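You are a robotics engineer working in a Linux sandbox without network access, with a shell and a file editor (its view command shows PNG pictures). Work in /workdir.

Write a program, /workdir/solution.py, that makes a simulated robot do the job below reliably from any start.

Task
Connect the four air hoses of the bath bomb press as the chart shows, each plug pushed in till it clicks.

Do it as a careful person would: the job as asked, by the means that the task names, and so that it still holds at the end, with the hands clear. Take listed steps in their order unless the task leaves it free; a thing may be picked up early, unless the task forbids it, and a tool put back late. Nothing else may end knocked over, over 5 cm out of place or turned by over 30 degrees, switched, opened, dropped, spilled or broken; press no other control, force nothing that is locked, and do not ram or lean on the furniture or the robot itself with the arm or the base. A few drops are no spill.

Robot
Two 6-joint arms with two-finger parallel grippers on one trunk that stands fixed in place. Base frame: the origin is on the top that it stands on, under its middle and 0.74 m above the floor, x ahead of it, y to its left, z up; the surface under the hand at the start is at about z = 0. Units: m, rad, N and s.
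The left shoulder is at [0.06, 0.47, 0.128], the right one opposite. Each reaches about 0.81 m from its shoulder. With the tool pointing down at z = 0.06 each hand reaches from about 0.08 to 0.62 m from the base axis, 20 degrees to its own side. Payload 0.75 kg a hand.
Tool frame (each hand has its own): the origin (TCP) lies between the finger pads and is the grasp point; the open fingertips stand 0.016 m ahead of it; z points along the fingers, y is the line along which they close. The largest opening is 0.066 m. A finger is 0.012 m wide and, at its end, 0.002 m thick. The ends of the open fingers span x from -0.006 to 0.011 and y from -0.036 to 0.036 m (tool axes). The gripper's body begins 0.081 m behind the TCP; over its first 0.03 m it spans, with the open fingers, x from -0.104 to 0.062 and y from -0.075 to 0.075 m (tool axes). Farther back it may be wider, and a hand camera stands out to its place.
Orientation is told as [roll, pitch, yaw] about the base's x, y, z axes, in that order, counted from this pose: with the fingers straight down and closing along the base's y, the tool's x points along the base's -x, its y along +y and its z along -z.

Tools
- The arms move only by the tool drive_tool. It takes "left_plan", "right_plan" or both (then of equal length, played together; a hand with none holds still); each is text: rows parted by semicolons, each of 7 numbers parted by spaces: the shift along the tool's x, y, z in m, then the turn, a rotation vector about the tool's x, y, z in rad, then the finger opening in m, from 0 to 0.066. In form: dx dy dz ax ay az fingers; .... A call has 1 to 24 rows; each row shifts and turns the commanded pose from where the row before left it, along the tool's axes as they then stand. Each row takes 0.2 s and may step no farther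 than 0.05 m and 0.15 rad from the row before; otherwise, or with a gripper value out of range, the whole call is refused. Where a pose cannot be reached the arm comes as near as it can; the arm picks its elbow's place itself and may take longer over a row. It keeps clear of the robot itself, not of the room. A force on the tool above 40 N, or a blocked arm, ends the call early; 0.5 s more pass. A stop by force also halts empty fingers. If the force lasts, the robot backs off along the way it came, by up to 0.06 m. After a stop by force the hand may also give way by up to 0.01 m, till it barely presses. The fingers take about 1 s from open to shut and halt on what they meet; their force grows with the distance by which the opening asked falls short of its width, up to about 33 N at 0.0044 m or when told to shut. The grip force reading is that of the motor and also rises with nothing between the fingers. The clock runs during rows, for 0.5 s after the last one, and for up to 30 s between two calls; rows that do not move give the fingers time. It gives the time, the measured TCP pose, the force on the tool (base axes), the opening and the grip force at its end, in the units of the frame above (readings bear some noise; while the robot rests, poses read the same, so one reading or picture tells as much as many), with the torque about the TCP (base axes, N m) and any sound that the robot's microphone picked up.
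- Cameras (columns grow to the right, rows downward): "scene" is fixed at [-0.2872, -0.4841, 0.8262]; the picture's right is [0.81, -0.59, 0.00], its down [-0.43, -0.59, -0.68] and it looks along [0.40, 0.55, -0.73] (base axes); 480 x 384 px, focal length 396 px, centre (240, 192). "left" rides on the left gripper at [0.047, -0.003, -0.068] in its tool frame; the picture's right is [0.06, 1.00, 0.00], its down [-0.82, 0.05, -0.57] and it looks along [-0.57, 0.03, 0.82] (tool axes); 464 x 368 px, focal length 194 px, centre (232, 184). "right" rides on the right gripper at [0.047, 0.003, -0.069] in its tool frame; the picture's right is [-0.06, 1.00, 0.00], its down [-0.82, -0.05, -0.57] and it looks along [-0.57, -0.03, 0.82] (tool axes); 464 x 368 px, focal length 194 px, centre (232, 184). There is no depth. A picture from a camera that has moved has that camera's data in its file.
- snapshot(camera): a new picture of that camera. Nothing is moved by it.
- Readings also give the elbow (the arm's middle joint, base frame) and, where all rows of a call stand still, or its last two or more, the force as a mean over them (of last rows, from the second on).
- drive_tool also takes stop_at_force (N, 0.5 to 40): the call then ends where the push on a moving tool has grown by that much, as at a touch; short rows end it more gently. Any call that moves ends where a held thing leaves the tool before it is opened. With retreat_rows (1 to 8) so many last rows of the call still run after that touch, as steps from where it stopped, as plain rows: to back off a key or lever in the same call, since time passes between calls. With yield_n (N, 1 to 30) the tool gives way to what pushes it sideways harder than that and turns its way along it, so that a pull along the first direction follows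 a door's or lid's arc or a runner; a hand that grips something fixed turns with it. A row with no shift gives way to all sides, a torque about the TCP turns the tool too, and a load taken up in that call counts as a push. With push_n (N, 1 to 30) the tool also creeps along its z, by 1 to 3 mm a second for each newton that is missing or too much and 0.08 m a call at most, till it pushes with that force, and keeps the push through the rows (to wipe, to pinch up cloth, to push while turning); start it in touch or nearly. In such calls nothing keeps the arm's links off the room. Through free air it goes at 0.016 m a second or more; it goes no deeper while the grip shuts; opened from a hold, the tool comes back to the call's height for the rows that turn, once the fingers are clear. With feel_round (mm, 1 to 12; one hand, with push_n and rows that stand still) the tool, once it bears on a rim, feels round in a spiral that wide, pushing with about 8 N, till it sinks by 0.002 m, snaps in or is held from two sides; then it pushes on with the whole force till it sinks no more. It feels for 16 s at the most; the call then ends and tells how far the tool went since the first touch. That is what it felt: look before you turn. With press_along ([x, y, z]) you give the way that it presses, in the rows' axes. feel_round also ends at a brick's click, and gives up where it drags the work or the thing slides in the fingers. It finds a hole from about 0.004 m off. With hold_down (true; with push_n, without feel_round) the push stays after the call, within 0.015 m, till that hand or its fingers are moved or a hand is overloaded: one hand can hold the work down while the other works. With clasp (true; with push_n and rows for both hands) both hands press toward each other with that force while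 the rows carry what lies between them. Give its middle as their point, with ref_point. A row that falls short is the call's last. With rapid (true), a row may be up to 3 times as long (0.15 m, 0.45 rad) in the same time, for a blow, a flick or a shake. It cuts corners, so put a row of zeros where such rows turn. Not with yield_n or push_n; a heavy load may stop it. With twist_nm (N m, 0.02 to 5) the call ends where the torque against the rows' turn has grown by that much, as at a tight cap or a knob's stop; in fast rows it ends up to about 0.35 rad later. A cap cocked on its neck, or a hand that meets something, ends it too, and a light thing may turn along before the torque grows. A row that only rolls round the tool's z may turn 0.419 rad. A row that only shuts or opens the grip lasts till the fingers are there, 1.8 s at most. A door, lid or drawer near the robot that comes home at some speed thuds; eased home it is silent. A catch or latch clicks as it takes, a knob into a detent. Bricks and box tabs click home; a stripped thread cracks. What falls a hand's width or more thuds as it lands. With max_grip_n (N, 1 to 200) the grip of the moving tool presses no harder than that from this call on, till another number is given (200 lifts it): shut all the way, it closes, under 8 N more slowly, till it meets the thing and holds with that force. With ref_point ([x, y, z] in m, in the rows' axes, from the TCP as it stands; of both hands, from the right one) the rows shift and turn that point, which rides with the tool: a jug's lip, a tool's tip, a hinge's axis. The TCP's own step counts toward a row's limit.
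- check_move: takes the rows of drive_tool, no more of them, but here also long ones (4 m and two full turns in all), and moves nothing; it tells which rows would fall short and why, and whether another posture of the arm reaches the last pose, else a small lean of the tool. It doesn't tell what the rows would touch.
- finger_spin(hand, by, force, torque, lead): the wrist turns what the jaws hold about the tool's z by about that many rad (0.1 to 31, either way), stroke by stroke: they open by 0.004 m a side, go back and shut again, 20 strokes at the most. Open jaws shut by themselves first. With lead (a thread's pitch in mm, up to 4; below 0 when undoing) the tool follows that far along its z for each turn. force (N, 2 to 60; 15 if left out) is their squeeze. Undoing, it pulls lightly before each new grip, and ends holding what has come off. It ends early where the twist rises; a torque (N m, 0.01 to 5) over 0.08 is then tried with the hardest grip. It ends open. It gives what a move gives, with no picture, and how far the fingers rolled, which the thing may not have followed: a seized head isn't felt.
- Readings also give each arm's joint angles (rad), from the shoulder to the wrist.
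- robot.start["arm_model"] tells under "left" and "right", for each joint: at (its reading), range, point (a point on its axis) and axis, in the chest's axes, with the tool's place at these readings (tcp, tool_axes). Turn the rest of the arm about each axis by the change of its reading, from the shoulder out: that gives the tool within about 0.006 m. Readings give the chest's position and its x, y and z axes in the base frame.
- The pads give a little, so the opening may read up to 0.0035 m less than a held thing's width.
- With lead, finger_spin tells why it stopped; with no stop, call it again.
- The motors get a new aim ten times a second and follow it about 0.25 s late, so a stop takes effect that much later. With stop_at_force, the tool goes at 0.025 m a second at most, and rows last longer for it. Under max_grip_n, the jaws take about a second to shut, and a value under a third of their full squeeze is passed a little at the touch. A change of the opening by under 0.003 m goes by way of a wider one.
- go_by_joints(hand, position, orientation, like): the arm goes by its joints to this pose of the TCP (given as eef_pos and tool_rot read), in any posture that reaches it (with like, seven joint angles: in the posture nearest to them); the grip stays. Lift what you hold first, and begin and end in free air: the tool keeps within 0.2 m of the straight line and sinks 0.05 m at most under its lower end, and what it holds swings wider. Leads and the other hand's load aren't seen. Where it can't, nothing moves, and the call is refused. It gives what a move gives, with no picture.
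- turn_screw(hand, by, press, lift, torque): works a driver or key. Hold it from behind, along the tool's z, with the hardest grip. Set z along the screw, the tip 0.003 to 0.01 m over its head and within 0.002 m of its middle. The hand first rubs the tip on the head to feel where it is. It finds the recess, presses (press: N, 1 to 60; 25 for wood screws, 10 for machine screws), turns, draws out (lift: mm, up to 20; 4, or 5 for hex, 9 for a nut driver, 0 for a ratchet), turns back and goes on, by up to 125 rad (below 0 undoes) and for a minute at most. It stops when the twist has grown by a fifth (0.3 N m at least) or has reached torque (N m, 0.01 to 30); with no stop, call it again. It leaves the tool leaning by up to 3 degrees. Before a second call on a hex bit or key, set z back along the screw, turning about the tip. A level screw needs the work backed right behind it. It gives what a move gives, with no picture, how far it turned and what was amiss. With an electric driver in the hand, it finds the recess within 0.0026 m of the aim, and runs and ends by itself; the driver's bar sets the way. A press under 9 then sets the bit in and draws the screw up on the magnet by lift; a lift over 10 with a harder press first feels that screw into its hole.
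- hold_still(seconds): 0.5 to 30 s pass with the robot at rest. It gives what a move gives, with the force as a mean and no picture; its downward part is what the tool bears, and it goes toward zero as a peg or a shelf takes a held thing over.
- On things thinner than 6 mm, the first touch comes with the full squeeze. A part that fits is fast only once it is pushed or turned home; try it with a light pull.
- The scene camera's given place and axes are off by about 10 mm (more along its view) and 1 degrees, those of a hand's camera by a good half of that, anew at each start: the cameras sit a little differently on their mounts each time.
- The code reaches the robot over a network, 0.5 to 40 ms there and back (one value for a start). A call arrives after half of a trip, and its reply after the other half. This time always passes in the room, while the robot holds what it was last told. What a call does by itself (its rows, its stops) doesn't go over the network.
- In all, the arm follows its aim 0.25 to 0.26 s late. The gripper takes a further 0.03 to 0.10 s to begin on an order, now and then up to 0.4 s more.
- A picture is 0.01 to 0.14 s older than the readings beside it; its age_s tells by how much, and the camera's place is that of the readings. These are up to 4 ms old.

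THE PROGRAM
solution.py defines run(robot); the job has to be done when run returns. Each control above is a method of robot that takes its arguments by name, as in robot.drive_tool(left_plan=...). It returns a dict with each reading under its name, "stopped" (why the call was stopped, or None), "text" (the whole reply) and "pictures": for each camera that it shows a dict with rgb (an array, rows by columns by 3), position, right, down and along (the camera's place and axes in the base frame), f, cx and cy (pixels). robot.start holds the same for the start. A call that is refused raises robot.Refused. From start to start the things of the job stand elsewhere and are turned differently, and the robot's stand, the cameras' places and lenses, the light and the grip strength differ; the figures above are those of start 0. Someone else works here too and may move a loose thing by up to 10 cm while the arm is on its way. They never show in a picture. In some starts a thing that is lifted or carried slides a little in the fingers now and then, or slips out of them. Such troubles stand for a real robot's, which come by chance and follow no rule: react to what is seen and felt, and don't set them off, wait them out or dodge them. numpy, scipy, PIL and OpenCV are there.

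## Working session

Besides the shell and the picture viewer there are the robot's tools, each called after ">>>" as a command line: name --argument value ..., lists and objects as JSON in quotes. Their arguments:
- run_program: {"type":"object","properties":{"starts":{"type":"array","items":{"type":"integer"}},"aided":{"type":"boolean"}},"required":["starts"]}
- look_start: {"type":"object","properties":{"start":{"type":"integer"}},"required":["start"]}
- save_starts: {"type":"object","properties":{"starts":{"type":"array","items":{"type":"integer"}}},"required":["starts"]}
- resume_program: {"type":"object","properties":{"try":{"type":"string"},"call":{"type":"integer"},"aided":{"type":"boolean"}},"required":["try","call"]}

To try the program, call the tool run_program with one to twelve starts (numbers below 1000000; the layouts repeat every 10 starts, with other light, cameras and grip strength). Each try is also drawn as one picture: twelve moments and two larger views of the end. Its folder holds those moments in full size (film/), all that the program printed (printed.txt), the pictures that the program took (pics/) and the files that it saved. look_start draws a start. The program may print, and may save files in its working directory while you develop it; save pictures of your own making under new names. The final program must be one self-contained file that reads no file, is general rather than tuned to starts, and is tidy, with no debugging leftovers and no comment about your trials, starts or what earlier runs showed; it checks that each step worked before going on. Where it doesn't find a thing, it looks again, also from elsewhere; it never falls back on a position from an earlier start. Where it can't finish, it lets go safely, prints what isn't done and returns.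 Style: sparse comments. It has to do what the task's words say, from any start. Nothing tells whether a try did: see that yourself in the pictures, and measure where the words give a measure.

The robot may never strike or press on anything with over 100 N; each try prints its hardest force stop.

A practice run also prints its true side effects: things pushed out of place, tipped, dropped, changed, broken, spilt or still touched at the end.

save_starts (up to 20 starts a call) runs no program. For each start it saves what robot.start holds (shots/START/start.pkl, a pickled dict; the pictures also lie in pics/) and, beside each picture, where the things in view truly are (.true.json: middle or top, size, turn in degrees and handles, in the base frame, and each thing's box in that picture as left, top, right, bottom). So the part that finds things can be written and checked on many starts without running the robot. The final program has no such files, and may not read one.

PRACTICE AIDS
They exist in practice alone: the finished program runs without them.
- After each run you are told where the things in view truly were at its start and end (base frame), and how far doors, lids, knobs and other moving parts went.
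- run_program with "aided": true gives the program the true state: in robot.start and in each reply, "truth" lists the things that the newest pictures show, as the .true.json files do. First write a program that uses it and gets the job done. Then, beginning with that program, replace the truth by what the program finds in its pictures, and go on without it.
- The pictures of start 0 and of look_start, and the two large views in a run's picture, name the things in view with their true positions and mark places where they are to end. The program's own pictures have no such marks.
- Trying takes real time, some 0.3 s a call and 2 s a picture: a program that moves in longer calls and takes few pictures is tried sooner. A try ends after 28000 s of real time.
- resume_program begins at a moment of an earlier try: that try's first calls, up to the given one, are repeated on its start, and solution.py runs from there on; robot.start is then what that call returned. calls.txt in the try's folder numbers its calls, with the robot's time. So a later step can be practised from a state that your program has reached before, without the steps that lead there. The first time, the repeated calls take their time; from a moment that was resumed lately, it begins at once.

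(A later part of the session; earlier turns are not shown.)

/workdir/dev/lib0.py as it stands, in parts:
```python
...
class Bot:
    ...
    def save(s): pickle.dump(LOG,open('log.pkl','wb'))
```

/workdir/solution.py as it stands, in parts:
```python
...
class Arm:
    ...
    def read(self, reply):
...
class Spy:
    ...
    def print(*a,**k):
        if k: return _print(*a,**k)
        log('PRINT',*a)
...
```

>>> run_program --starts '[5015,5125,5235,5340,5450,5560,5676,5786,5896,5908,6018,6129]'

```text
start 5015: the program ran to its end; ended at 980 s after 787 calls; force stops 0; side effects: none; picture: runs/044_start5015/film.png
truly, at the start (base frame, m): black air hose middle [0.11, 0.0, 0.003]; black hose plug middle [0.151, 0.114, 0.007], turned -29.0 degrees; black hose plug middle [0.186, 0.094, 0.007], turned -29.0 degrees; yellow air hose middle [0.242, -0.235, 0.004]; yellow hose plug middle [0.207, -0.122, 0.007], turned 9.0 degrees; yellow hose plug middle [0.247, -0.116, 0.007], turned 9.0 degrees; red air hose middle [0.061, -0.227, 0.003]; red hose plug middle [0.059, -0.079, 0.011], turned 1.0 degrees; red hose plug middle [0.102, -0.082, 0.008], turned -7.0 degrees; blue air hose middle [0.189, -0.301, 0.004]; blue hose plug middle [0.094, -0.349, 0.007], turned 108.0 degrees; blue hose plug middle [0.088, -0.318, 0.007], turned 115.0 degrees; bath bomb press middle [0.387, -0.033, 0.144], turned -89.0 degrees; kitchen roll middle [0.434, 0.39, 0.115], turned 110.0 degrees
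truly, at the end (base frame, m): black air hose middle [0.169, 0.134, 0.019]; black hose plug middle [0.282, 0.19, 0.045], turned -88.0 degrees; black hose plug middle [0.284, 0.1, 0.045], turned -81.0 degrees; yellow air hose middle [0.186, -0.027, 0.017]; yellow hose plug middle [0.285, 0.05, 0.045], turned -88.0 degrees; yellow hose plug middle [0.287, -0.03, 0.045], turned -87.0 degrees; red air hose middle [0.155, -0.186, 0.015]; red hose plug middle [0.288, -0.075, 0.045], turned -88.0 degrees; red hose plug middle [0.293, -0.255, 0.045], turned -88.0 degrees; blue air hose middle [0.194, -0.147, 0.028]; blue hose plug middle [0.29, -0.12, 0.045], turned -88.0 degrees; blue hose plug middle [0.292, -0.2, 0.045], turned -23.0 degrees; kitchen roll middle [0.434, 0.39, 0.115], turned 110.0 degrees; box lid middle [0.444, 0.54, 0.057], turned -95.0 degrees; gift box middle [0.444, 0.54, 0.029], turned -95.0 degrees; box lid middle [0.334, 0.67, 0.057], turned -86.0 degrees
seated 8 cpu 45

start 5125: the program ran to its end; ended at 905 s after 743 calls; force stops 0; side effects: none; picture: runs/044_start5125/film.png
truly, at the start (base frame, m): black air hose middle [0.11, 0.0, 0.003]; black hose plug middle [0.152, 0.114, 0.007], turned -29.0 degrees; black hose plug middle [0.186, 0.094, 0.007], turned -29.0 degrees; yellow air hose middle [0.242, -0.235, 0.004]; yellow hose plug middle [0.207, -0.122, 0.007], turned 9.0 degrees; yellow hose plug middle [0.247, -0.116, 0.007], turned 9.0 degrees; red air hose middle [0.061, -0.227, 0.003]; red hose plug middle [0.059, -0.079, 0.011], turned 0.0 degrees; red hose plug middle [0.102, -0.082, 0.008], turned -7.0 degrees; blue air hose middle [0.189, -0.301, 0.004]; blue hose plug middle [0.093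, -0.349, 0.007], turned 108.0 degrees; blue hose plug middle [0.088, -0.318, 0.007], turned 115.0 degrees; bath bomb press middle [0.387, -0.033, 0.144], turned -89.0 degrees; kitchen roll middle [0.434, 0.39, 0.115], turned 110.0 degrees
truly, at the end (base frame, m): black air hose middle [0.171, 0.128, 0.02]; black hose plug middle [0.281, 0.189, 0.045], turned -88.0 degrees; black hose plug middle [0.284, 0.1, 0.045], turned -87.0 degrees; yellow air hose middle [0.177, 0.011, 0.018]; yellow hose plug middle [0.285, 0.05, 0.045], turned -88.0 degrees; yellow hose plug middle [0.287, -0.03, 0.045], turned -86.0 degrees; red air hose middle [0.153, -0.163, 0.014]; red hose plug middle [0.289, -0.075, 0.045], turned -88.0 degrees; red hose plug middle [0.293, -0.255, 0.045], turned -88.0 degrees; blue air hose middle [0.227, -0.146, 0.028]; blue hose plug middle [0.29, -0.12, 0.045], turned -87.0 degrees; blue hose plug middle [0.292, -0.2, 0.045], turned 91.0 degrees; kitchen roll middle [0.434, 0.39, 0.115], turned 110.0 degrees; box lid middle [0.444, 0.54, 0.057], turned -95.0 degrees; gift box middle [0.444, 0.54, 0.029], turned -95.0 degrees; bath bomb press middle [0.387, -0.033, 0.144], turned -89.0 degrees
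seated 8 cpu 44

start 5235: the program ran to its end; ended at 1079 s after 890 calls; force stops 0; side effects: none; picture: runs/044_start5235/film.png
truly, at the start (base frame, m): black air hose middle [0.11, 0.0, 0.003]; black hose plug middle [0.151, 0.114, 0.007], turned -29.0 degrees; black hose plug middle [0.186, 0.094, 0.007], turned -29.0 degrees; yellow air hose middle [0.242, -0.235, 0.004]; yellow hose plug middle [0.207, -0.122, 0.007], turned 9.0 degrees; yellow hose plug middle [0.247, -0.116, 0.007], turned 9.0 degrees; red air hose middle [0.061, -0.227, 0.003]; red hose plug middle [0.059, -0.079, 0.011], turned 1.0 degrees; red hose plug middle [0.102, -0.082, 0.008], turned -7.0 degrees; blue air hose middle [0.189, -0.301, 0.004]; blue hose plug middle [0.094, -0.349, 0.007], turned 108.0 degrees; blue hose plug middle [0.088, -0.318, 0.007], turned 115.0 degrees; bath bomb press middle [0.387, -0.033, 0.144], turned -89.0 degrees; kitchen roll middle [0.434, 0.39, 0.115], turned 110.0 degrees
truly, at the end (base frame, m): black air hose middle [0.17, 0.131, 0.02]; black hose plug middle [0.281, 0.19, 0.045], turned -88.0 degrees; black hose plug middle [0.284, 0.1, 0.045], turned -87.0 degrees; yellow air hose middle [0.186, -0.023, 0.017]; yellow hose plug middle [0.285, 0.05, 0.045], turned -88.0 degrees; yellow hose plug middle [0.287, -0.03, 0.045], turned -85.0 degrees; red air hose middle [0.155, -0.176, 0.013]; red hose plug middle [0.288, -0.075, 0.045], turned -88.0 degrees; red hose plug middle [0.293, -0.255, 0.045], turned -88.0 degrees; blue air hose middle [0.223, -0.127, 0.024]; blue hose plug middle [0.291, -0.2, 0.045], turned -89.0 degrees; blue hose plug middle [0.289, -0.12, 0.046], turned -90.0 degrees; kitchen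 roll middle [0.434, 0.39, 0.115], turned 110.0 degrees; box lid middle [0.444, 0.54, 0.057], turned -95.0 degrees; gift box middle [0.444, 0.54, 0.029], turned -95.0 degrees; bath bomb press middle [0.387, -0.033, 0.144], turned -89.0 degrees
seated 8 cpu 45

start 5340: the program ran to its end; ended at 809 s after 701 calls; force stops 0; side effects: none; picture: runs/044_start5340/film.png
truly, at the start (base frame, m): black air hose middle [0.102, -0.077, 0.005]; black hose plug middle [0.078, 0.042, 0.007], turned 1.0 degrees; black hose plug middle [0.119, 0.042, 0.007], turned 0.0 degrees; yellow air hose middle [0.154, -0.113, 0.004]; yellow hose plug middle [0.157, 0.005, 0.007], turned -8.0 degrees; yellow hose plug middle [0.196, -0.002, 0.007], turned -8.0 degrees; red air hose middle [0.119, -0.015, 0.004]; red hose plug middle [0.11, 0.134, 0.007], turned -2.0 degrees; red hose plug middle [0.15, 0.132, 0.007], turned -2.0 degrees; blue air hose middle [0.155, -0.278, 0.003]; blue hose plug middle [0.055, -0.313, 0.008], turned 102.0 degrees; blue hose plug middle [0.049, -0.272, 0.007], turned 98.0 degrees; bath bomb press middle [0.355, 0.013, 0.144], turned -89.0 degrees; kitchen roll middle [0.384, 0.44, 0.115], turned 110.0 degrees
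truly, at the end (base frame, m): black air hose middle [0.225, 0.177, 0.029]; black hose plug middle [0.25, 0.236, 0.045], turned -89.0 degrees; black hose plug middle [0.252, 0.146, 0.045], turned -89.0 degrees; yellow air hose middle [0.147, 0.035, 0.021]; yellow hose plug middle [0.253, 0.096, 0.045], turned 86.0 degrees; yellow hose plug middle [0.255, 0.017, 0.045], turned -85.0 degrees; red air hose middle [0.14, -0.127, 0.019]; red hose plug middle [0.256, -0.029, 0.045], turned 91.0 degrees; red hose plug middle [0.259, -0.208, 0.045], turned 94.0 degrees; blue air hose middle [0.163, -0.135, 0.021]; blue hose plug middle [0.257, -0.074, 0.045], turned -88.0 degrees; blue hose plug middle [0.258, -0.153, 0.045], turned -89.0 degrees; kitchen roll middle [0.384, 0.44, 0.115], turned 110.0 degrees; box lid middle [0.394, 0.59, 0.057], turned -95.0 degrees; bath bomb press middle [0.355, 0.013, 0.144], turned -89.0 degrees
seated 8 cpu 37

start 5450: the program ran to its end; ended at 1166 s after 1007 calls; force stops 0; side effects: none; picture: runs/044_start5450/film.png
truly, at the start (base frame, m): black air hose middle [0.102, -0.077, 0.005]; black hose plug middle [0.078, 0.042, 0.007], turned 1.0 degrees; black hose plug middle [0.119, 0.042, 0.007], turned 0.0 degrees; yellow air hose middle [0.154, -0.113, 0.004]; yellow hose plug middle [0.157, 0.005, 0.007], turned -8.0 degrees; yellow hose plug middle [0.196, -0.002, 0.007], turned -8.0 degrees; red air hose middle [0.119, -0.015, 0.004]; red hose plug middle [0.11, 0.134, 0.007], turned -2.0 degrees; red hose plug middle [0.15, 0.132, 0.007], turned -2.0 degrees; blue air hose middle [0.155, -0.278, 0.003]; blue hose plug middle [0.055, -0.313, 0.008], turned 102.0 degrees; blue hose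 plug middle [0.049, -0.272, 0.007], turned 98.0 degrees; bath bomb press middle [0.355, 0.014, 0.144], turned -89.0 degrees; kitchen roll middle [0.384, 0.44, 0.115], turned 110.0 degrees
truly, at the end (base frame, m): black air hose middle [0.205, 0.182, 0.025]; black hose plug middle [0.251, 0.237, 0.045], turned 89.0 degrees; black hose plug middle [0.252, 0.147, 0.045], turned -89.0 degrees; yellow air hose middle [0.162, 0.017, 0.017]; yellow hose plug middle [0.254, 0.097, 0.045], turned 91.0 degrees; yellow hose plug middle [0.255, 0.017, 0.045], turned -86.0 degrees; red air hose middle [0.142, -0.128, 0.023]; red hose plug middle [0.256, -0.028, 0.045], turned 91.0 degrees; red hose plug middle [0.26, -0.208, 0.045], turned -89.0 degrees; blue air hose middle [0.162, -0.133, 0.023]; blue hose plug middle [0.257, -0.073, 0.045], turned -90.0 degrees; blue hose plug middle [0.258, -0.153, 0.045], turned -89.0 degrees; kitchen roll middle [0.384, 0.44, 0.115], turned 110.0 degrees; box lid middle [0.394, 0.59, 0.057], turned -95.0 degrees; gift box middle [0.394, 0.59, 0.029], turned -95.0 degrees; box lid middle [0.284, 0.72, 0.057], turned -86.0 degrees
seated 8 cpu 58

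start 5560: the program ran to its end; ended at 874 s after 775 calls; force stops 0; side effects: none; picture: runs/044_start5560/film.png
truly, at the start (base frame, m): black air hose middle [0.102, -0.077, 0.005]; black hose plug middle [0.078, 0.042, 0.007], turned 1.0 degrees; black hose plug middle [0.119, 0.042, 0.007], turned 0.0 degrees; yellow air hose middle [0.154, -0.113, 0.004]; yellow hose plug middle [0.157, 0.004, 0.007], turned -8.0 degrees; yellow hose plug middle [0.196, -0.002, 0.007], turned -8.0 degrees; red air hose middle [0.119, -0.015, 0.004]; red hose plug middle [0.11, 0.134, 0.007], turned -2.0 degrees; red hose plug middle [0.15, 0.132, 0.007], turned -2.0 degrees; blue air hose middle [0.155, -0.278, 0.003]; blue hose plug middle [0.055, -0.313, 0.008], turned 102.0 degrees; blue hose plug middle [0.049, -0.272, 0.007], turned 98.0 degrees; bath bomb press middle [0.355, 0.013, 0.144], turned -89.0 degrees; kitchen roll middle [0.384, 0.44, 0.115], turned 110.0 degrees
truly, at the end (base frame, m): black air hose middle [0.208, 0.151, 0.033]; black hose plug middle [0.251, 0.236, 0.045], turned -88.0 degrees; black hose plug middle [0.252, 0.146, 0.045], turned -88.0 degrees; yellow air hose middle [0.174, 0.01, 0.025]; yellow hose plug middle [0.253, 0.096, 0.045], turned -86.0 degrees; yellow hose plug middle [0.255, 0.016, 0.045], turned 88.0 degrees; red air hose middle [0.198, -0.081, 0.023]; red hose plug middle [0.256, -0.029, 0.045], turned -89.0 degrees; red hose plug middle [0.258, -0.208, 0.045], turned 90.0 degrees; blue air hose middle [0.163, -0.132, 0.021]; blue hose plug middle [0.257, -0.073, 0.045], turned -89.0 degrees; blue hose plug middle [0.258, -0.154, 0.045], turned -89.0 degrees; kitchen roll middle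 [0.384, 0.44, 0.115], turned 110.0 degrees; box lid middle [0.394, 0.59, 0.057], turned -95.0 degrees; gift box middle [0.394, 0.59, 0.029], turned -95.0 degrees; bath bomb press middle [0.355, 0.013, 0.144], turned -89.0 degrees
seated 8 cpu 49

start 5676: the program ran to its end; ended at 677 s after 563 calls; force stops 0; side effects: none; picture: runs/044_start5676/film.png
truly, at the start (base frame, m): black air hose middle [0.139, 0.051, 0.005]; black hose plug middle [0.155, 0.169, 0.007], turned -15.0 degrees; black hose plug middle [0.193, 0.159, 0.007], turned -15.0 degrees; yellow air hose middle [0.175, -0.038, 0.006]; yellow hose plug middle [0.204, 0.076, 0.007], turned -22.0 degrees; yellow hose plug middle [0.241, 0.061, 0.007], turned -22.0 degrees; red air hose middle [0.134, 0.01, 0.004]; red hose plug middle [0.063, 0.142, 0.007], turned 22.0 degrees; red hose plug middle [0.101, 0.156, 0.007], turned 21.0 degrees; blue air hose middle [0.197, -0.298, 0.003]; blue hose plug middle [0.1, -0.254, 0.007], turned 78.0 degrees; bath bomb press middle [0.411, 0.084, 0.144], turned -93.0 degrees; kitchen roll middle [0.434, 0.49, 0.115], turned 110.0 degrees
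truly, at the end (base frame, m): black air hose middle [0.233, 0.218, 0.021]; black hose plug middle [0.325, 0.314, 0.045], turned -92.0 degrees; black hose plug middle [0.319, 0.225, 0.045], turned -91.0 degrees; yellow air hose middle [0.222, 0.092, 0.019]; yellow hose plug middle [0.316, 0.175, 0.045], turned -93.0 degrees; yellow hose plug middle [0.312, 0.095, 0.045], turned -93.0 degrees; red air hose middle [0.183, -0.057, 0.025]; red hose plug middle [0.309, 0.05, 0.045], turned -93.0 degrees; red hose plug middle [0.298, -0.13, 0.045], turned -87.0 degrees; blue air hose middle [0.207, -0.043, 0.023]; blue hose plug middle [0.306, 0.005, 0.046], turned -95.0 degrees; blue hose plug middle [0.301, -0.075, 0.045], turned -94.0 degrees; kitchen roll middle [0.434, 0.49, 0.115], turned 110.0 degrees; bath bomb press middle [0.411, 0.084, 0.144], turned -93.0 degrees
seated 8 cpu 38

start 5786: the program ran to its end; ended at 836 s after 690 calls; force stops 0; side effects: none; picture: runs/044_start5786/film.png
truly, at the start (base frame, m): black air hose middle [0.139, 0.051, 0.005]; black hose plug middle [0.155, 0.169, 0.007], turned -15.0 degrees; black hose plug middle [0.193, 0.159, 0.007], turned -15.0 degrees; yellow air hose middle [0.175, -0.038, 0.006]; yellow hose plug middle [0.204, 0.076, 0.007], turned -22.0 degrees; yellow hose plug middle [0.241, 0.061, 0.007], turned -22.0 degrees; red air hose middle [0.134, 0.01, 0.004]; red hose plug middle [0.063, 0.142, 0.007], turned 22.0 degrees; red hose plug middle [0.101, 0.156, 0.007], turned 21.0 degrees; blue air hose middle [0.197, -0.298, 0.003]; blue hose plug middle [0.091, -0.296, 0.007], turned 80.0 degrees; blue hose plug middle [0.1, -0.254, 0.007], turned 78.0 degrees; kitchen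 roll middle [0.434, 0.49, 0.115], turned 110.0 degrees; bath bomb press middle [0.411, 0.084, 0.144], turned -93.0 degrees
truly, at the end (base frame, m): black air hose middle [0.24, 0.211, 0.021]; black hose plug middle [0.319, 0.225, 0.045], turned -91.0 degrees; yellow air hose middle [0.218, 0.095, 0.019]; yellow hose plug middle [0.316, 0.175, 0.045], turned -92.0 degrees; yellow hose plug middle [0.312, 0.095, 0.045], turned -93.0 degrees; red air hose middle [0.172, -0.05, 0.018]; red hose plug middle [0.309, 0.05, 0.045], turned 87.0 degrees; red hose plug middle [0.298, -0.13, 0.045], turned -93.0 degrees; blue air hose middle [0.206, -0.036, 0.022]; blue hose plug middle [0.306, 0.005, 0.045], turned -94.0 degrees; blue hose plug middle [0.301, -0.075, 0.045], turned -93.0 degrees; kitchen roll middle [0.434, 0.49, 0.115], turned 110.0 degrees; bath bomb press middle [0.411, 0.084, 0.144], turned -93.0 degrees; box lid middle [0.444, 0.64, 0.057], turned -95.0 degrees; gift box middle [0.444, 0.64, 0.029], turned -95.0 degrees
seated 8 cpu 41

start 5896: the program ran to its end; ended at 733 s after 615 calls; force stops 0; side effects: none; picture: runs/044_start5896/film.png
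truly, at the start (base frame, m): black air hose middle [0.139, 0.051, 0.005]; black hose plug middle [0.155, 0.169, 0.007], turned -15.0 degrees; black hose plug middle [0.193, 0.159, 0.007], turned -15.0 degrees; yellow air hose middle [0.175, -0.038, 0.006]; yellow hose plug middle [0.204, 0.076, 0.007], turned -22.0 degrees; yellow hose plug middle [0.241, 0.061, 0.007], turned -22.0 degrees; red air hose middle [0.134, 0.01, 0.004]; red hose plug middle [0.063, 0.142, 0.007], turned 22.0 degrees; red hose plug middle [0.101, 0.156, 0.007], turned 21.0 degrees; blue air hose middle [0.197, -0.298, 0.003]; blue hose plug middle [0.091, -0.296, 0.007], turned 80.0 degrees; blue hose plug middle [0.1, -0.254, 0.007], turned 78.0 degrees; kitchen roll middle [0.434, 0.49, 0.115], turned 110.0 degrees; bath bomb press middle [0.411, 0.084, 0.144], turned -93.0 degrees; box lid middle [0.444, 0.64, 0.057], turned -95.0 degrees; gift box middle [0.444, 0.64, 0.029], turned -95.0 degrees
truly, at the end (base frame, m): black air hose middle [0.244, 0.208, 0.021]; black hose plug middle [0.325, 0.314, 0.045], turned -92.0 degrees; black hose plug middle [0.319, 0.225, 0.045], turned -92.0 degrees; yellow air hose middle [0.227, 0.085, 0.021]; yellow hose plug middle [0.316, 0.175, 0.045], turned -93.0 degrees; yellow hose plug middle [0.311, 0.095, 0.045], turned -92.0 degrees; red air hose middle [0.168, -0.051, 0.021]; red hose plug middle [0.309, 0.05, 0.045], turned 86.0 degrees; red hose plug middle [0.298, -0.13, 0.045], turned 86.0 degrees; blue air hose middle [0.205, -0.034, 0.023]; blue hose plug middle [0.306, 0.005, 0.045], turned -94.0 degrees; blue hose plug middle [0.301, -0.075, 0.045], turned -93.0 degrees; kitchen roll middle [0.434, 0.49, 0.115], turned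 110.0 degrees; bath bomb press middle [0.411, 0.084, 0.144], turned -93.0 degrees; gift box middle [0.444, 0.64, 0.029], turned -95.0 degrees
seated 8 cpu 39

start 5908: the program ran to its end; ended at 1018 s after 911 calls; force stops 0; side effects: none; picture: runs/044_start5908/film.png
truly, at the start (base frame, m): black air hose middle [0.132, 0.041, 0.003]; black hose plug middle [0.105, 0.158, 0.007], turned 5.0 degrees; black hose plug middle [0.144, 0.161, 0.007], turned 5.0 degrees; yellow air hose middle [0.168, 0.09, 0.007]; yellow hose plug middle [0.197, 0.205, 0.007], turned -26.0 degrees; yellow hose plug middle [0.233, 0.188, 0.007], turned -26.0 degrees; red air hose middle [0.082, -0.092, 0.003]; red hose plug middle [0.059, 0.056, 0.007], turned 1.0 degrees; red hose plug middle [0.099, 0.057, 0.007], turned 1.0 degrees; blue air hose middle [0.156, -0.276, 0.003]; blue hose plug middle [0.055, -0.257, 0.007], turned 73.0 degrees; blue hose plug middle [0.057, -0.241, 0.007], turned 78.0 degrees; bath bomb press middle [0.38, 0.045, 0.144], turned -92.0 degrees; kitchen roll middle [0.434, 0.49, 0.115], turned 110.0 degrees
truly, at the end (base frame, m): black air hose middle [0.206, 0.189, 0.015]; black hose plug middle [0.287, 0.273, 0.045], turned -92.0 degrees; black hose plug middle [0.284, 0.183, 0.045], turned -92.0 degrees; yellow air hose middle [0.18, 0.084, 0.021]; yellow hose plug middle [0.283, 0.133, 0.045], turned -92.0 degrees; yellow hose plug middle [0.28, 0.053, 0.045], turned -92.0 degrees; red air hose middle [0.142, -0.099, 0.015]; red hose plug middle [0.279, 0.009, 0.045], turned -92.0 degrees; red hose plug middle [0.273, -0.171, 0.045], turned -89.0 degrees; blue air hose middle [0.185, -0.093, 0.02];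 blue hose plug middle [0.278, -0.036, 0.045], turned -92.0 degrees; blue hose plug middle [0.275, -0.116, 0.045], turned 91.0 degrees; kitchen roll middle [0.434, 0.49, 0.115], turned 110.0 degrees; box lid middle [0.444, 0.64, 0.057], turned -95.0 degrees; bath bomb press middle [0.38, 0.045, 0.144], turned -92.0 degrees; gift box middle [0.444, 0.64, 0.029], turned -95.0 degrees
seated 8 cpu 48

start 6018: the program ran to its end; ended at 913 s after 814 calls; force stops 0; side effects: none; picture: runs/044_start6018/film.png
truly, at the start (base frame, m): black air hose middle [0.132, 0.041, 0.003]; black hose plug middle [0.105, 0.158, 0.007], turned 5.0 degrees; black hose plug middle [0.144, 0.161, 0.007], turned 5.0 degrees; yellow air hose middle [0.168, 0.09, 0.007]; yellow hose plug middle [0.197, 0.206, 0.007], turned -26.0 degrees; yellow hose plug middle [0.233, 0.188, 0.007], turned -26.0 degrees; red air hose middle [0.082, -0.092, 0.003]; red hose plug middle [0.059, 0.056, 0.007], turned 1.0 degrees; red hose plug middle [0.099, 0.057, 0.007], turned 1.0 degrees; blue air hose middle [0.156, -0.276, 0.003]; blue hose plug middle [0.055, -0.257, 0.007], turned 73.0 degrees; blue hose plug middle [0.057, -0.241, 0.007], turned 78.0 degrees; bath bomb press middle [0.38, 0.046, 0.144], turned -92.0 degrees; kitchen roll middle [0.434, 0.49, 0.115], turned 110.0 degrees
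truly, at the end (base frame, m): black air hose middle [0.21, 0.185, 0.015]; black hose plug middle [0.286, 0.273, 0.045], turned 89.0 degrees; black hose plug middle [0.284, 0.184, 0.045], turned -92.0 degrees; yellow air hose middle [0.193, 0.076, 0.024]; yellow hose plug middle [0.283, 0.134, 0.045], turned 88.0 degrees; yellow hose plug middle [0.28, 0.054, 0.045], turned 88.0 degrees; red air hose middle [0.142, -0.102, 0.014]; red hose plug middle [0.279, 0.009, 0.045], turned -91.0 degrees; red hose plug middle [0.273, -0.171, 0.045], turned -92.0 degrees; blue air hose middle [0.178, -0.081, 0.022]; blue hose plug middle [0.278, -0.036, 0.045], turned -92.0 degrees; blue hose plug middle [0.275, -0.116, 0.045], turned -93.0 degrees; kitchen roll middle [0.434, 0.49, 0.115], turned 110.0 degrees; box lid middle [0.444, 0.64, 0.057], turned -95.0 degrees; bath bomb press middle [0.38, 0.046, 0.144], turned -92.0 degrees; gift box middle [0.444, 0.64, 0.029], turned -95.0 degrees
seated 8 cpu 43

start 6129: the program ran to its end; ended at 800 s after 686 calls; force stops 0; side effects: none; picture: runs/044_start6129/film.png
truly, at the start (base frame, m): black air hose middle [0.213, 0.048, 0.005]; black hose plug middle [0.163, 0.157, 0.007], turned 15.0 degrees; black hose plug middle [0.201, 0.167, 0.007], turned 15.0 degrees; yellow air hose middle [0.214, -0.094, 0.003]; yellow hose plug middle [0.187, 0.021, 0.007], turned 5.0 degrees; yellow hose plug middle [0.227, 0.024, 0.007], turned 4.0 degrees; red air hose middle [0.064, -0.074, 0.003]; red hose plug middle [0.064, 0.074, 0.007], turned -5.0 degrees; red hose plug middle [0.104, 0.071, 0.007], turned -5.0 degrees; blue air hose middle [0.208, -0.285, 0.003]; blue hose plug middle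 [0.102, -0.284, 0.007], turned 81.0 degrees; blue hose plug middle [0.11, -0.242, 0.007], turned 79.0 degrees; kitchen roll middle [0.434, 0.49, 0.115], turned 110.0 degrees; bath bomb press middle [0.371, 0.067, 0.144], turned -92.0 degrees; box lid middle [0.444, 0.64, 0.057], turned -95.0 degrees; gift box middle [0.444, 0.64, 0.029], turned -95.0 degrees
truly, at the end (base frame, m): black air hose middle [0.174, 0.226, 0.019]; black hose plug middle [0.28, 0.296, 0.045], turned -92.0 degrees; black hose plug middle [0.277, 0.206, 0.045], turned -91.0 degrees; yellow air hose middle [0.166, 0.096, 0.019]; yellow hose plug middle [0.275, 0.156, 0.045], turned -91.0 degrees; yellow hose plug middle [0.272, 0.076, 0.045], turned -92.0 degrees; red air hose middle [0.13, -0.053, 0.014]; red hose plug middle [0.27, 0.032, 0.045], turned 87.0 degrees; red hose plug middle [0.263, -0.148, 0.045], turned -92.0 degrees; blue air hose middle [0.168, -0.056, 0.023]; blue hose plug middle [0.268, -0.014, 0.045], turned -92.0 degrees; blue hose plug middle [0.265, -0.094, 0.045], turned -92.0 degrees; kitchen roll middle [0.434, 0.49, 0.115], turned 110.0 degrees; bath bomb press middle [0.371, 0.067, 0.144], turned -92.0 degrees
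seated 8 cpu 37
```

```bash
cd /workdir; for r in runs/044_*; do echo "$(basename $r): drags $(grep -c 'MOVE to' $r/log.txt) sight $(grep -c 'INTO SIGHT' $r/log.txt) $(grep 'PRINT' $r/log.txt | grep -v 'clicked\|All four' | cut -c1-90 | tr '\n' '|') $(grep HEARD $r/log.txt | grep -vc snap)"; done; cat dev/ends.py; python3 dev/ends.py 044
```

```text
044_start5015: drags 5 sight 0 502 PRINT blue stuck: stopped in row 1 (left hand): the held thing left the tool; the comm| 0
044_start5125: drags 4 sight 0  0
044_start5235: drags 5 sight 0  0
044_start5340: drags 2 sight 0  0
044_start5450: drags 4 sight 0  0
044_start5560: drags 2 sight 0  0
044_start5676: drags 1 sight 0  0
044_start5786: drags 3 sight 0  0
044_start5896: drags 2 sight 0  0
044_start5908: drags 4 sight 0  0
044_start6018: drags 3 sight 0  0
044_start6129: drags 2 sight 0  0
# montage of the final check pictures: one row per run
exec(open('/workdir/dev/show.py').read().split("if __name__")[0])
import glob
ims=[]
for d in sorted(glob.glob(f'/workdir/runs/{sys.argv[1]}_*'),key=lambda d:int(d.split('start')[1])):
    im=cv2.imread(sorted(glob.glob(d+'/film/*.png'))[-1])
    im=cv2.resize(im,(480,384)) if im.shape[1]!=480 else im
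    cv2.putText(im,d.split('/')[-1],(4,16),0,.55,(0,255,255),2);ims.append(im)
n=4;ims+=[ims[0]*0]*(-len(ims)%n)
cv2.imwrite('/workdir/dev/a.png',np.vstack([np.hstack(ims[k:k+n]) for k in range(0,len(ims),n)]))
```

View /workdir/dev/a.png

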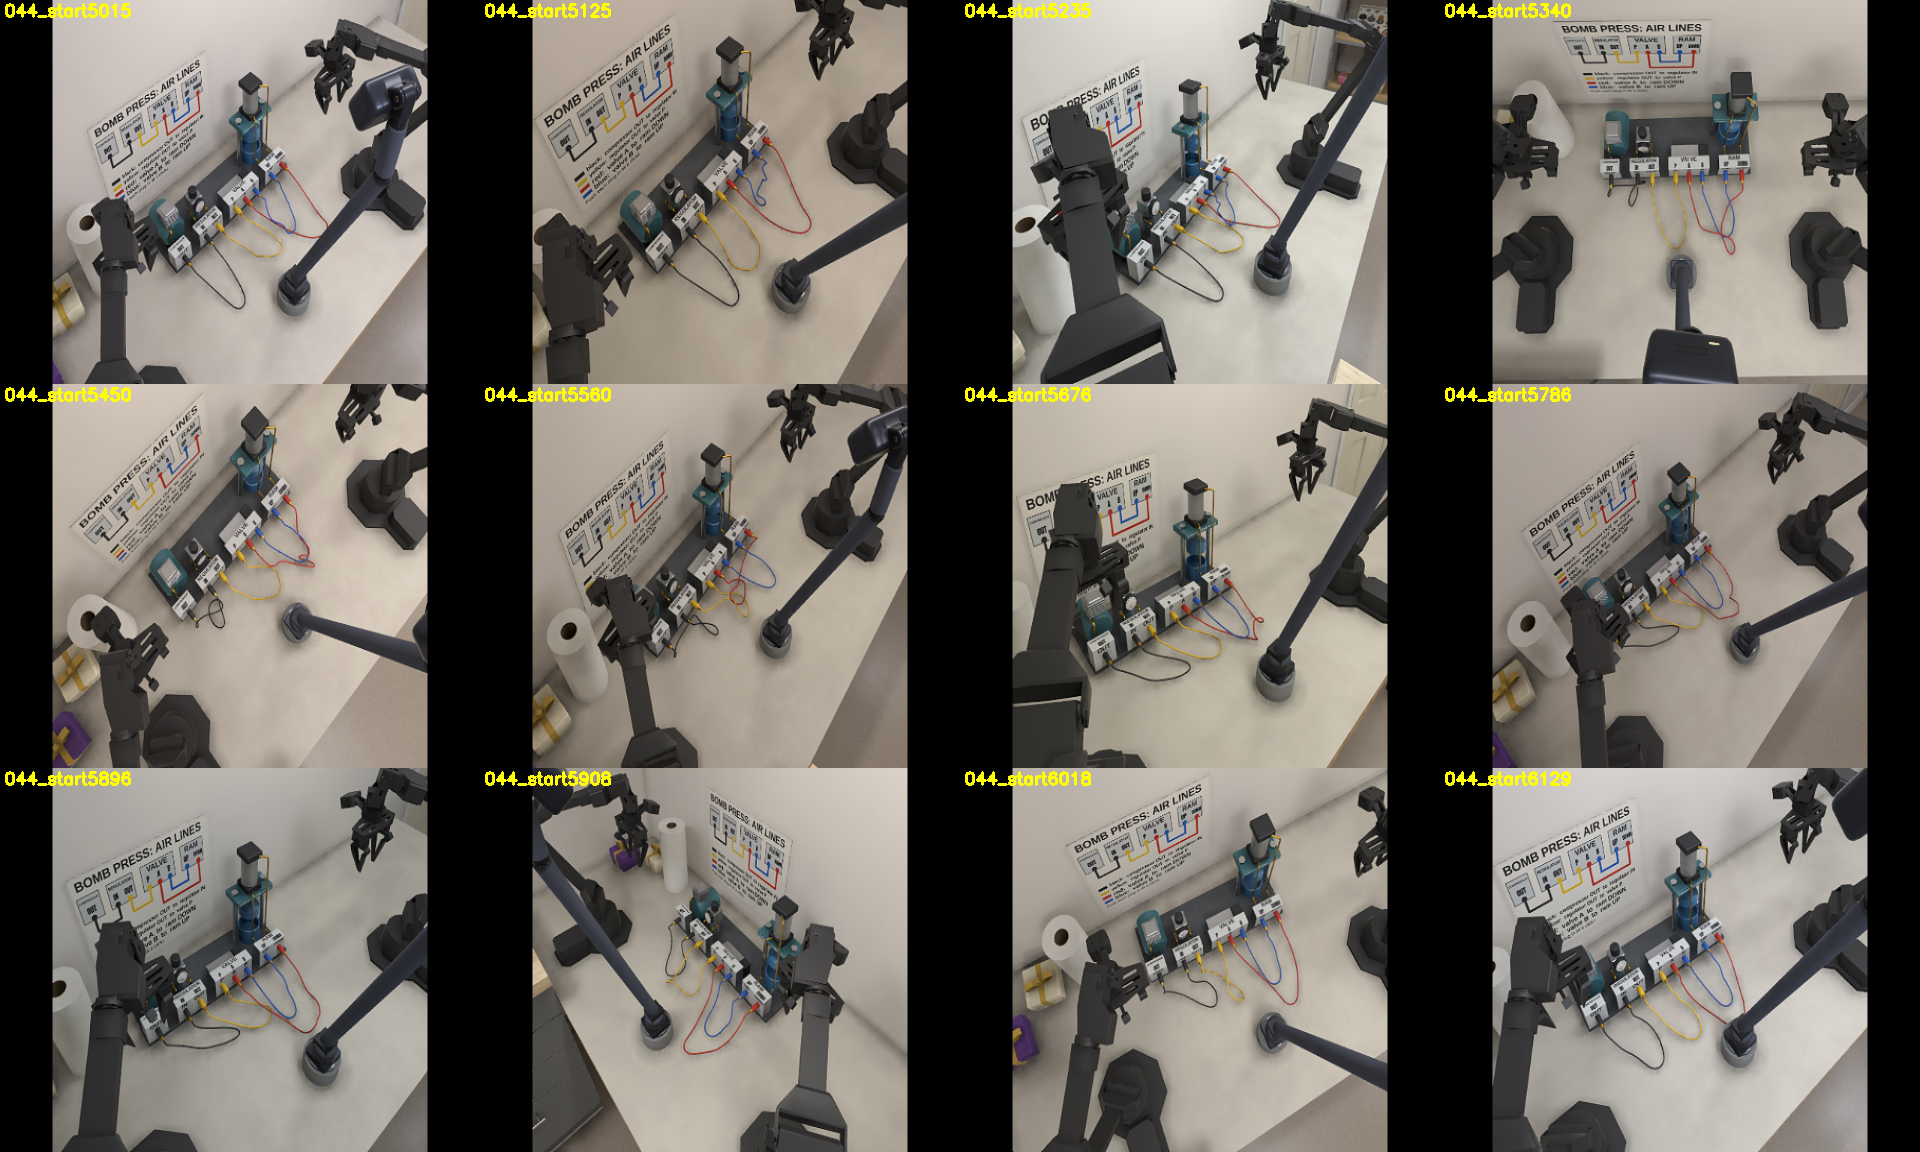

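```bash
cd /workdir; python3 - <<'E'
import pickle,numpy as np
from PIL import Image
T=[]
for run,k in (('044_start5015',-2),('044_start5786',-8)):
    D=pickle.load(open(f'runs/{run}/shots.pkl','rb')); d=D[k]; print(d['tag'],d['colour'])
    T.append(Image.fromarray((np.clip(d['rgb'].astype(float)*.8,0,1)*255).astype(np.uint8)).crop((132,120,332,300)).resize((700,630),Image.BICUBIC))
W=Image.new('RGB',(1400,630)); [W.paste(t,(700*i,0)) for i,t in enumerate(T)]; W.save('dev/a.png')
E
cat src/*.py > solution.py; cp solution.py clean_v10.py; cp -r src src_v10; python3 -m pyflakes solution.py; awk 'length>120' solution.py | wc -l; python3 -c "import ast;ast.parse(open('solution.py').read())"; diff clean_v9.py solution.py; grep -n "open(\|pickle\|truth" solution.py
```

```text
783 look_down blue
667 look_down black
0
619a620,637
> def trace_in_space(shots, colour, press, start):
>     """Sightings of a lying or hanging hose from start on, where pictures from several places agree on it."""
>     points = place(press, np.mgrid[-0.26:-0.055:0.002, -0.34:0.34:0.002, HOSE_R:0.07:0.004].reshape(3, -1).T)
>     votes = np.array([shot.values(shot.hoses[colour], points, np.nan) for shot in shots])
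>     points, pieces = points[(votes > 0.5).sum(0) >= 3 + 2 * (votes < 0.5).sum(0)], []
>     while True:
>         points = points[np.hypot(*(points - start)[:, :2].T) > 0.009]
>         away = np.linalg.norm(points - start, axis=1)
>         if away.min(initial=1) > (0.04 if len(pieces) > 2 else 0.08):
>             return pieces
>         near = points[np.hypot(*(points - points[away.argmin()])[:, :2].T) < 0.005]
>         middle, shot = near.mean(0), max(shots, key=lambda s: s.values(s.hoses[colour], near, 0).sum())
>         # A hanging hose is placed a little low, so that the fingers reach well round it.
>         piece = axis_frame([*middle[:2], max(middle[2] - 0.008, HOSE_R)], (middle - start) * [1, 1, 0])
>         pieces.append(Sighting(1, piece, shot))
>         start = middle
> 
> 
1318,1319c1336,1337
<             pivot = pieces[max([pin] + [k for k in crossings if k < index - 2])].pose[:3, 3]
<             length, out = 0.034 + 0.01 * index, take.item[:3, 3] - pivot
---
>             pivot = np.r_[pieces[max([pin] + [k for k in crossings if k < index - 2])].pose[:2, 3], HOSE_R]
>             length, out = 0.034 + 0.01 * index, (take.item[:3, 3] - pivot) * [1, 1, 0]
1326c1344
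<                     cost -= 4 * take.arm.side * end[1]
---
>                     cost += 40 * max(place(inverse(self.press), end)[0] + 0.11, 0) - 4 * take.arm.side * end[1]
1344,1352c1362,1368
<         traces, views = [[]], ((0.09, 0), (0.06, 0.07), (0.06, -0.07))
<         for port, (back, aside) in itertools.product(self.seated & set(CHART[colour]), views):
<             tail = place(self.press, PORTS[port] + [[TAIL - BARREL_END, 0, 0], [TAIL - BARREL_END - 0.01, 0, 0]])
<             shot = self.look_down(tail[0, 0] - back, tail[0, 1] + aside)
<             if shot:
<                 eye = shot.camera()[:3, 3]
<                 near, far = eye + (tail - eye) * (HOSE_R - eye[2]) / (tail[0, 2] - eye[2])
<                 traces.append(trace_hose([shot], colour, axis_frame(near, near - far) @ frame(at=[-TAIL, 0, 0]), 50))
<         pieces = [piece._replace(pose=swung(piece.pose, 180)) for piece in max(traces, key=len)[:7:-1]]
---
>         pieces = []
>         for port in self.seated & set(CHART[colour]):
>             tail = place(self.press, PORTS[port] + [TAIL - BARREL_END, 0, 0])
>             y = np.mean([tail[1]] + [plug.pose[1, 3] for plug in self.lying[colour]])
>             views = itertools.product((-0.04, 0.04), (0.05, 0.085, 0.12))
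>             shots = [shot for aside, back in views if (shot := self.look_down(tail[0] - back, y + aside))]
>             pieces = trace_in_space(shots, colour, self.press, tail)[:5:-1] if shots else []
python3.13: No module named pyflakes
```

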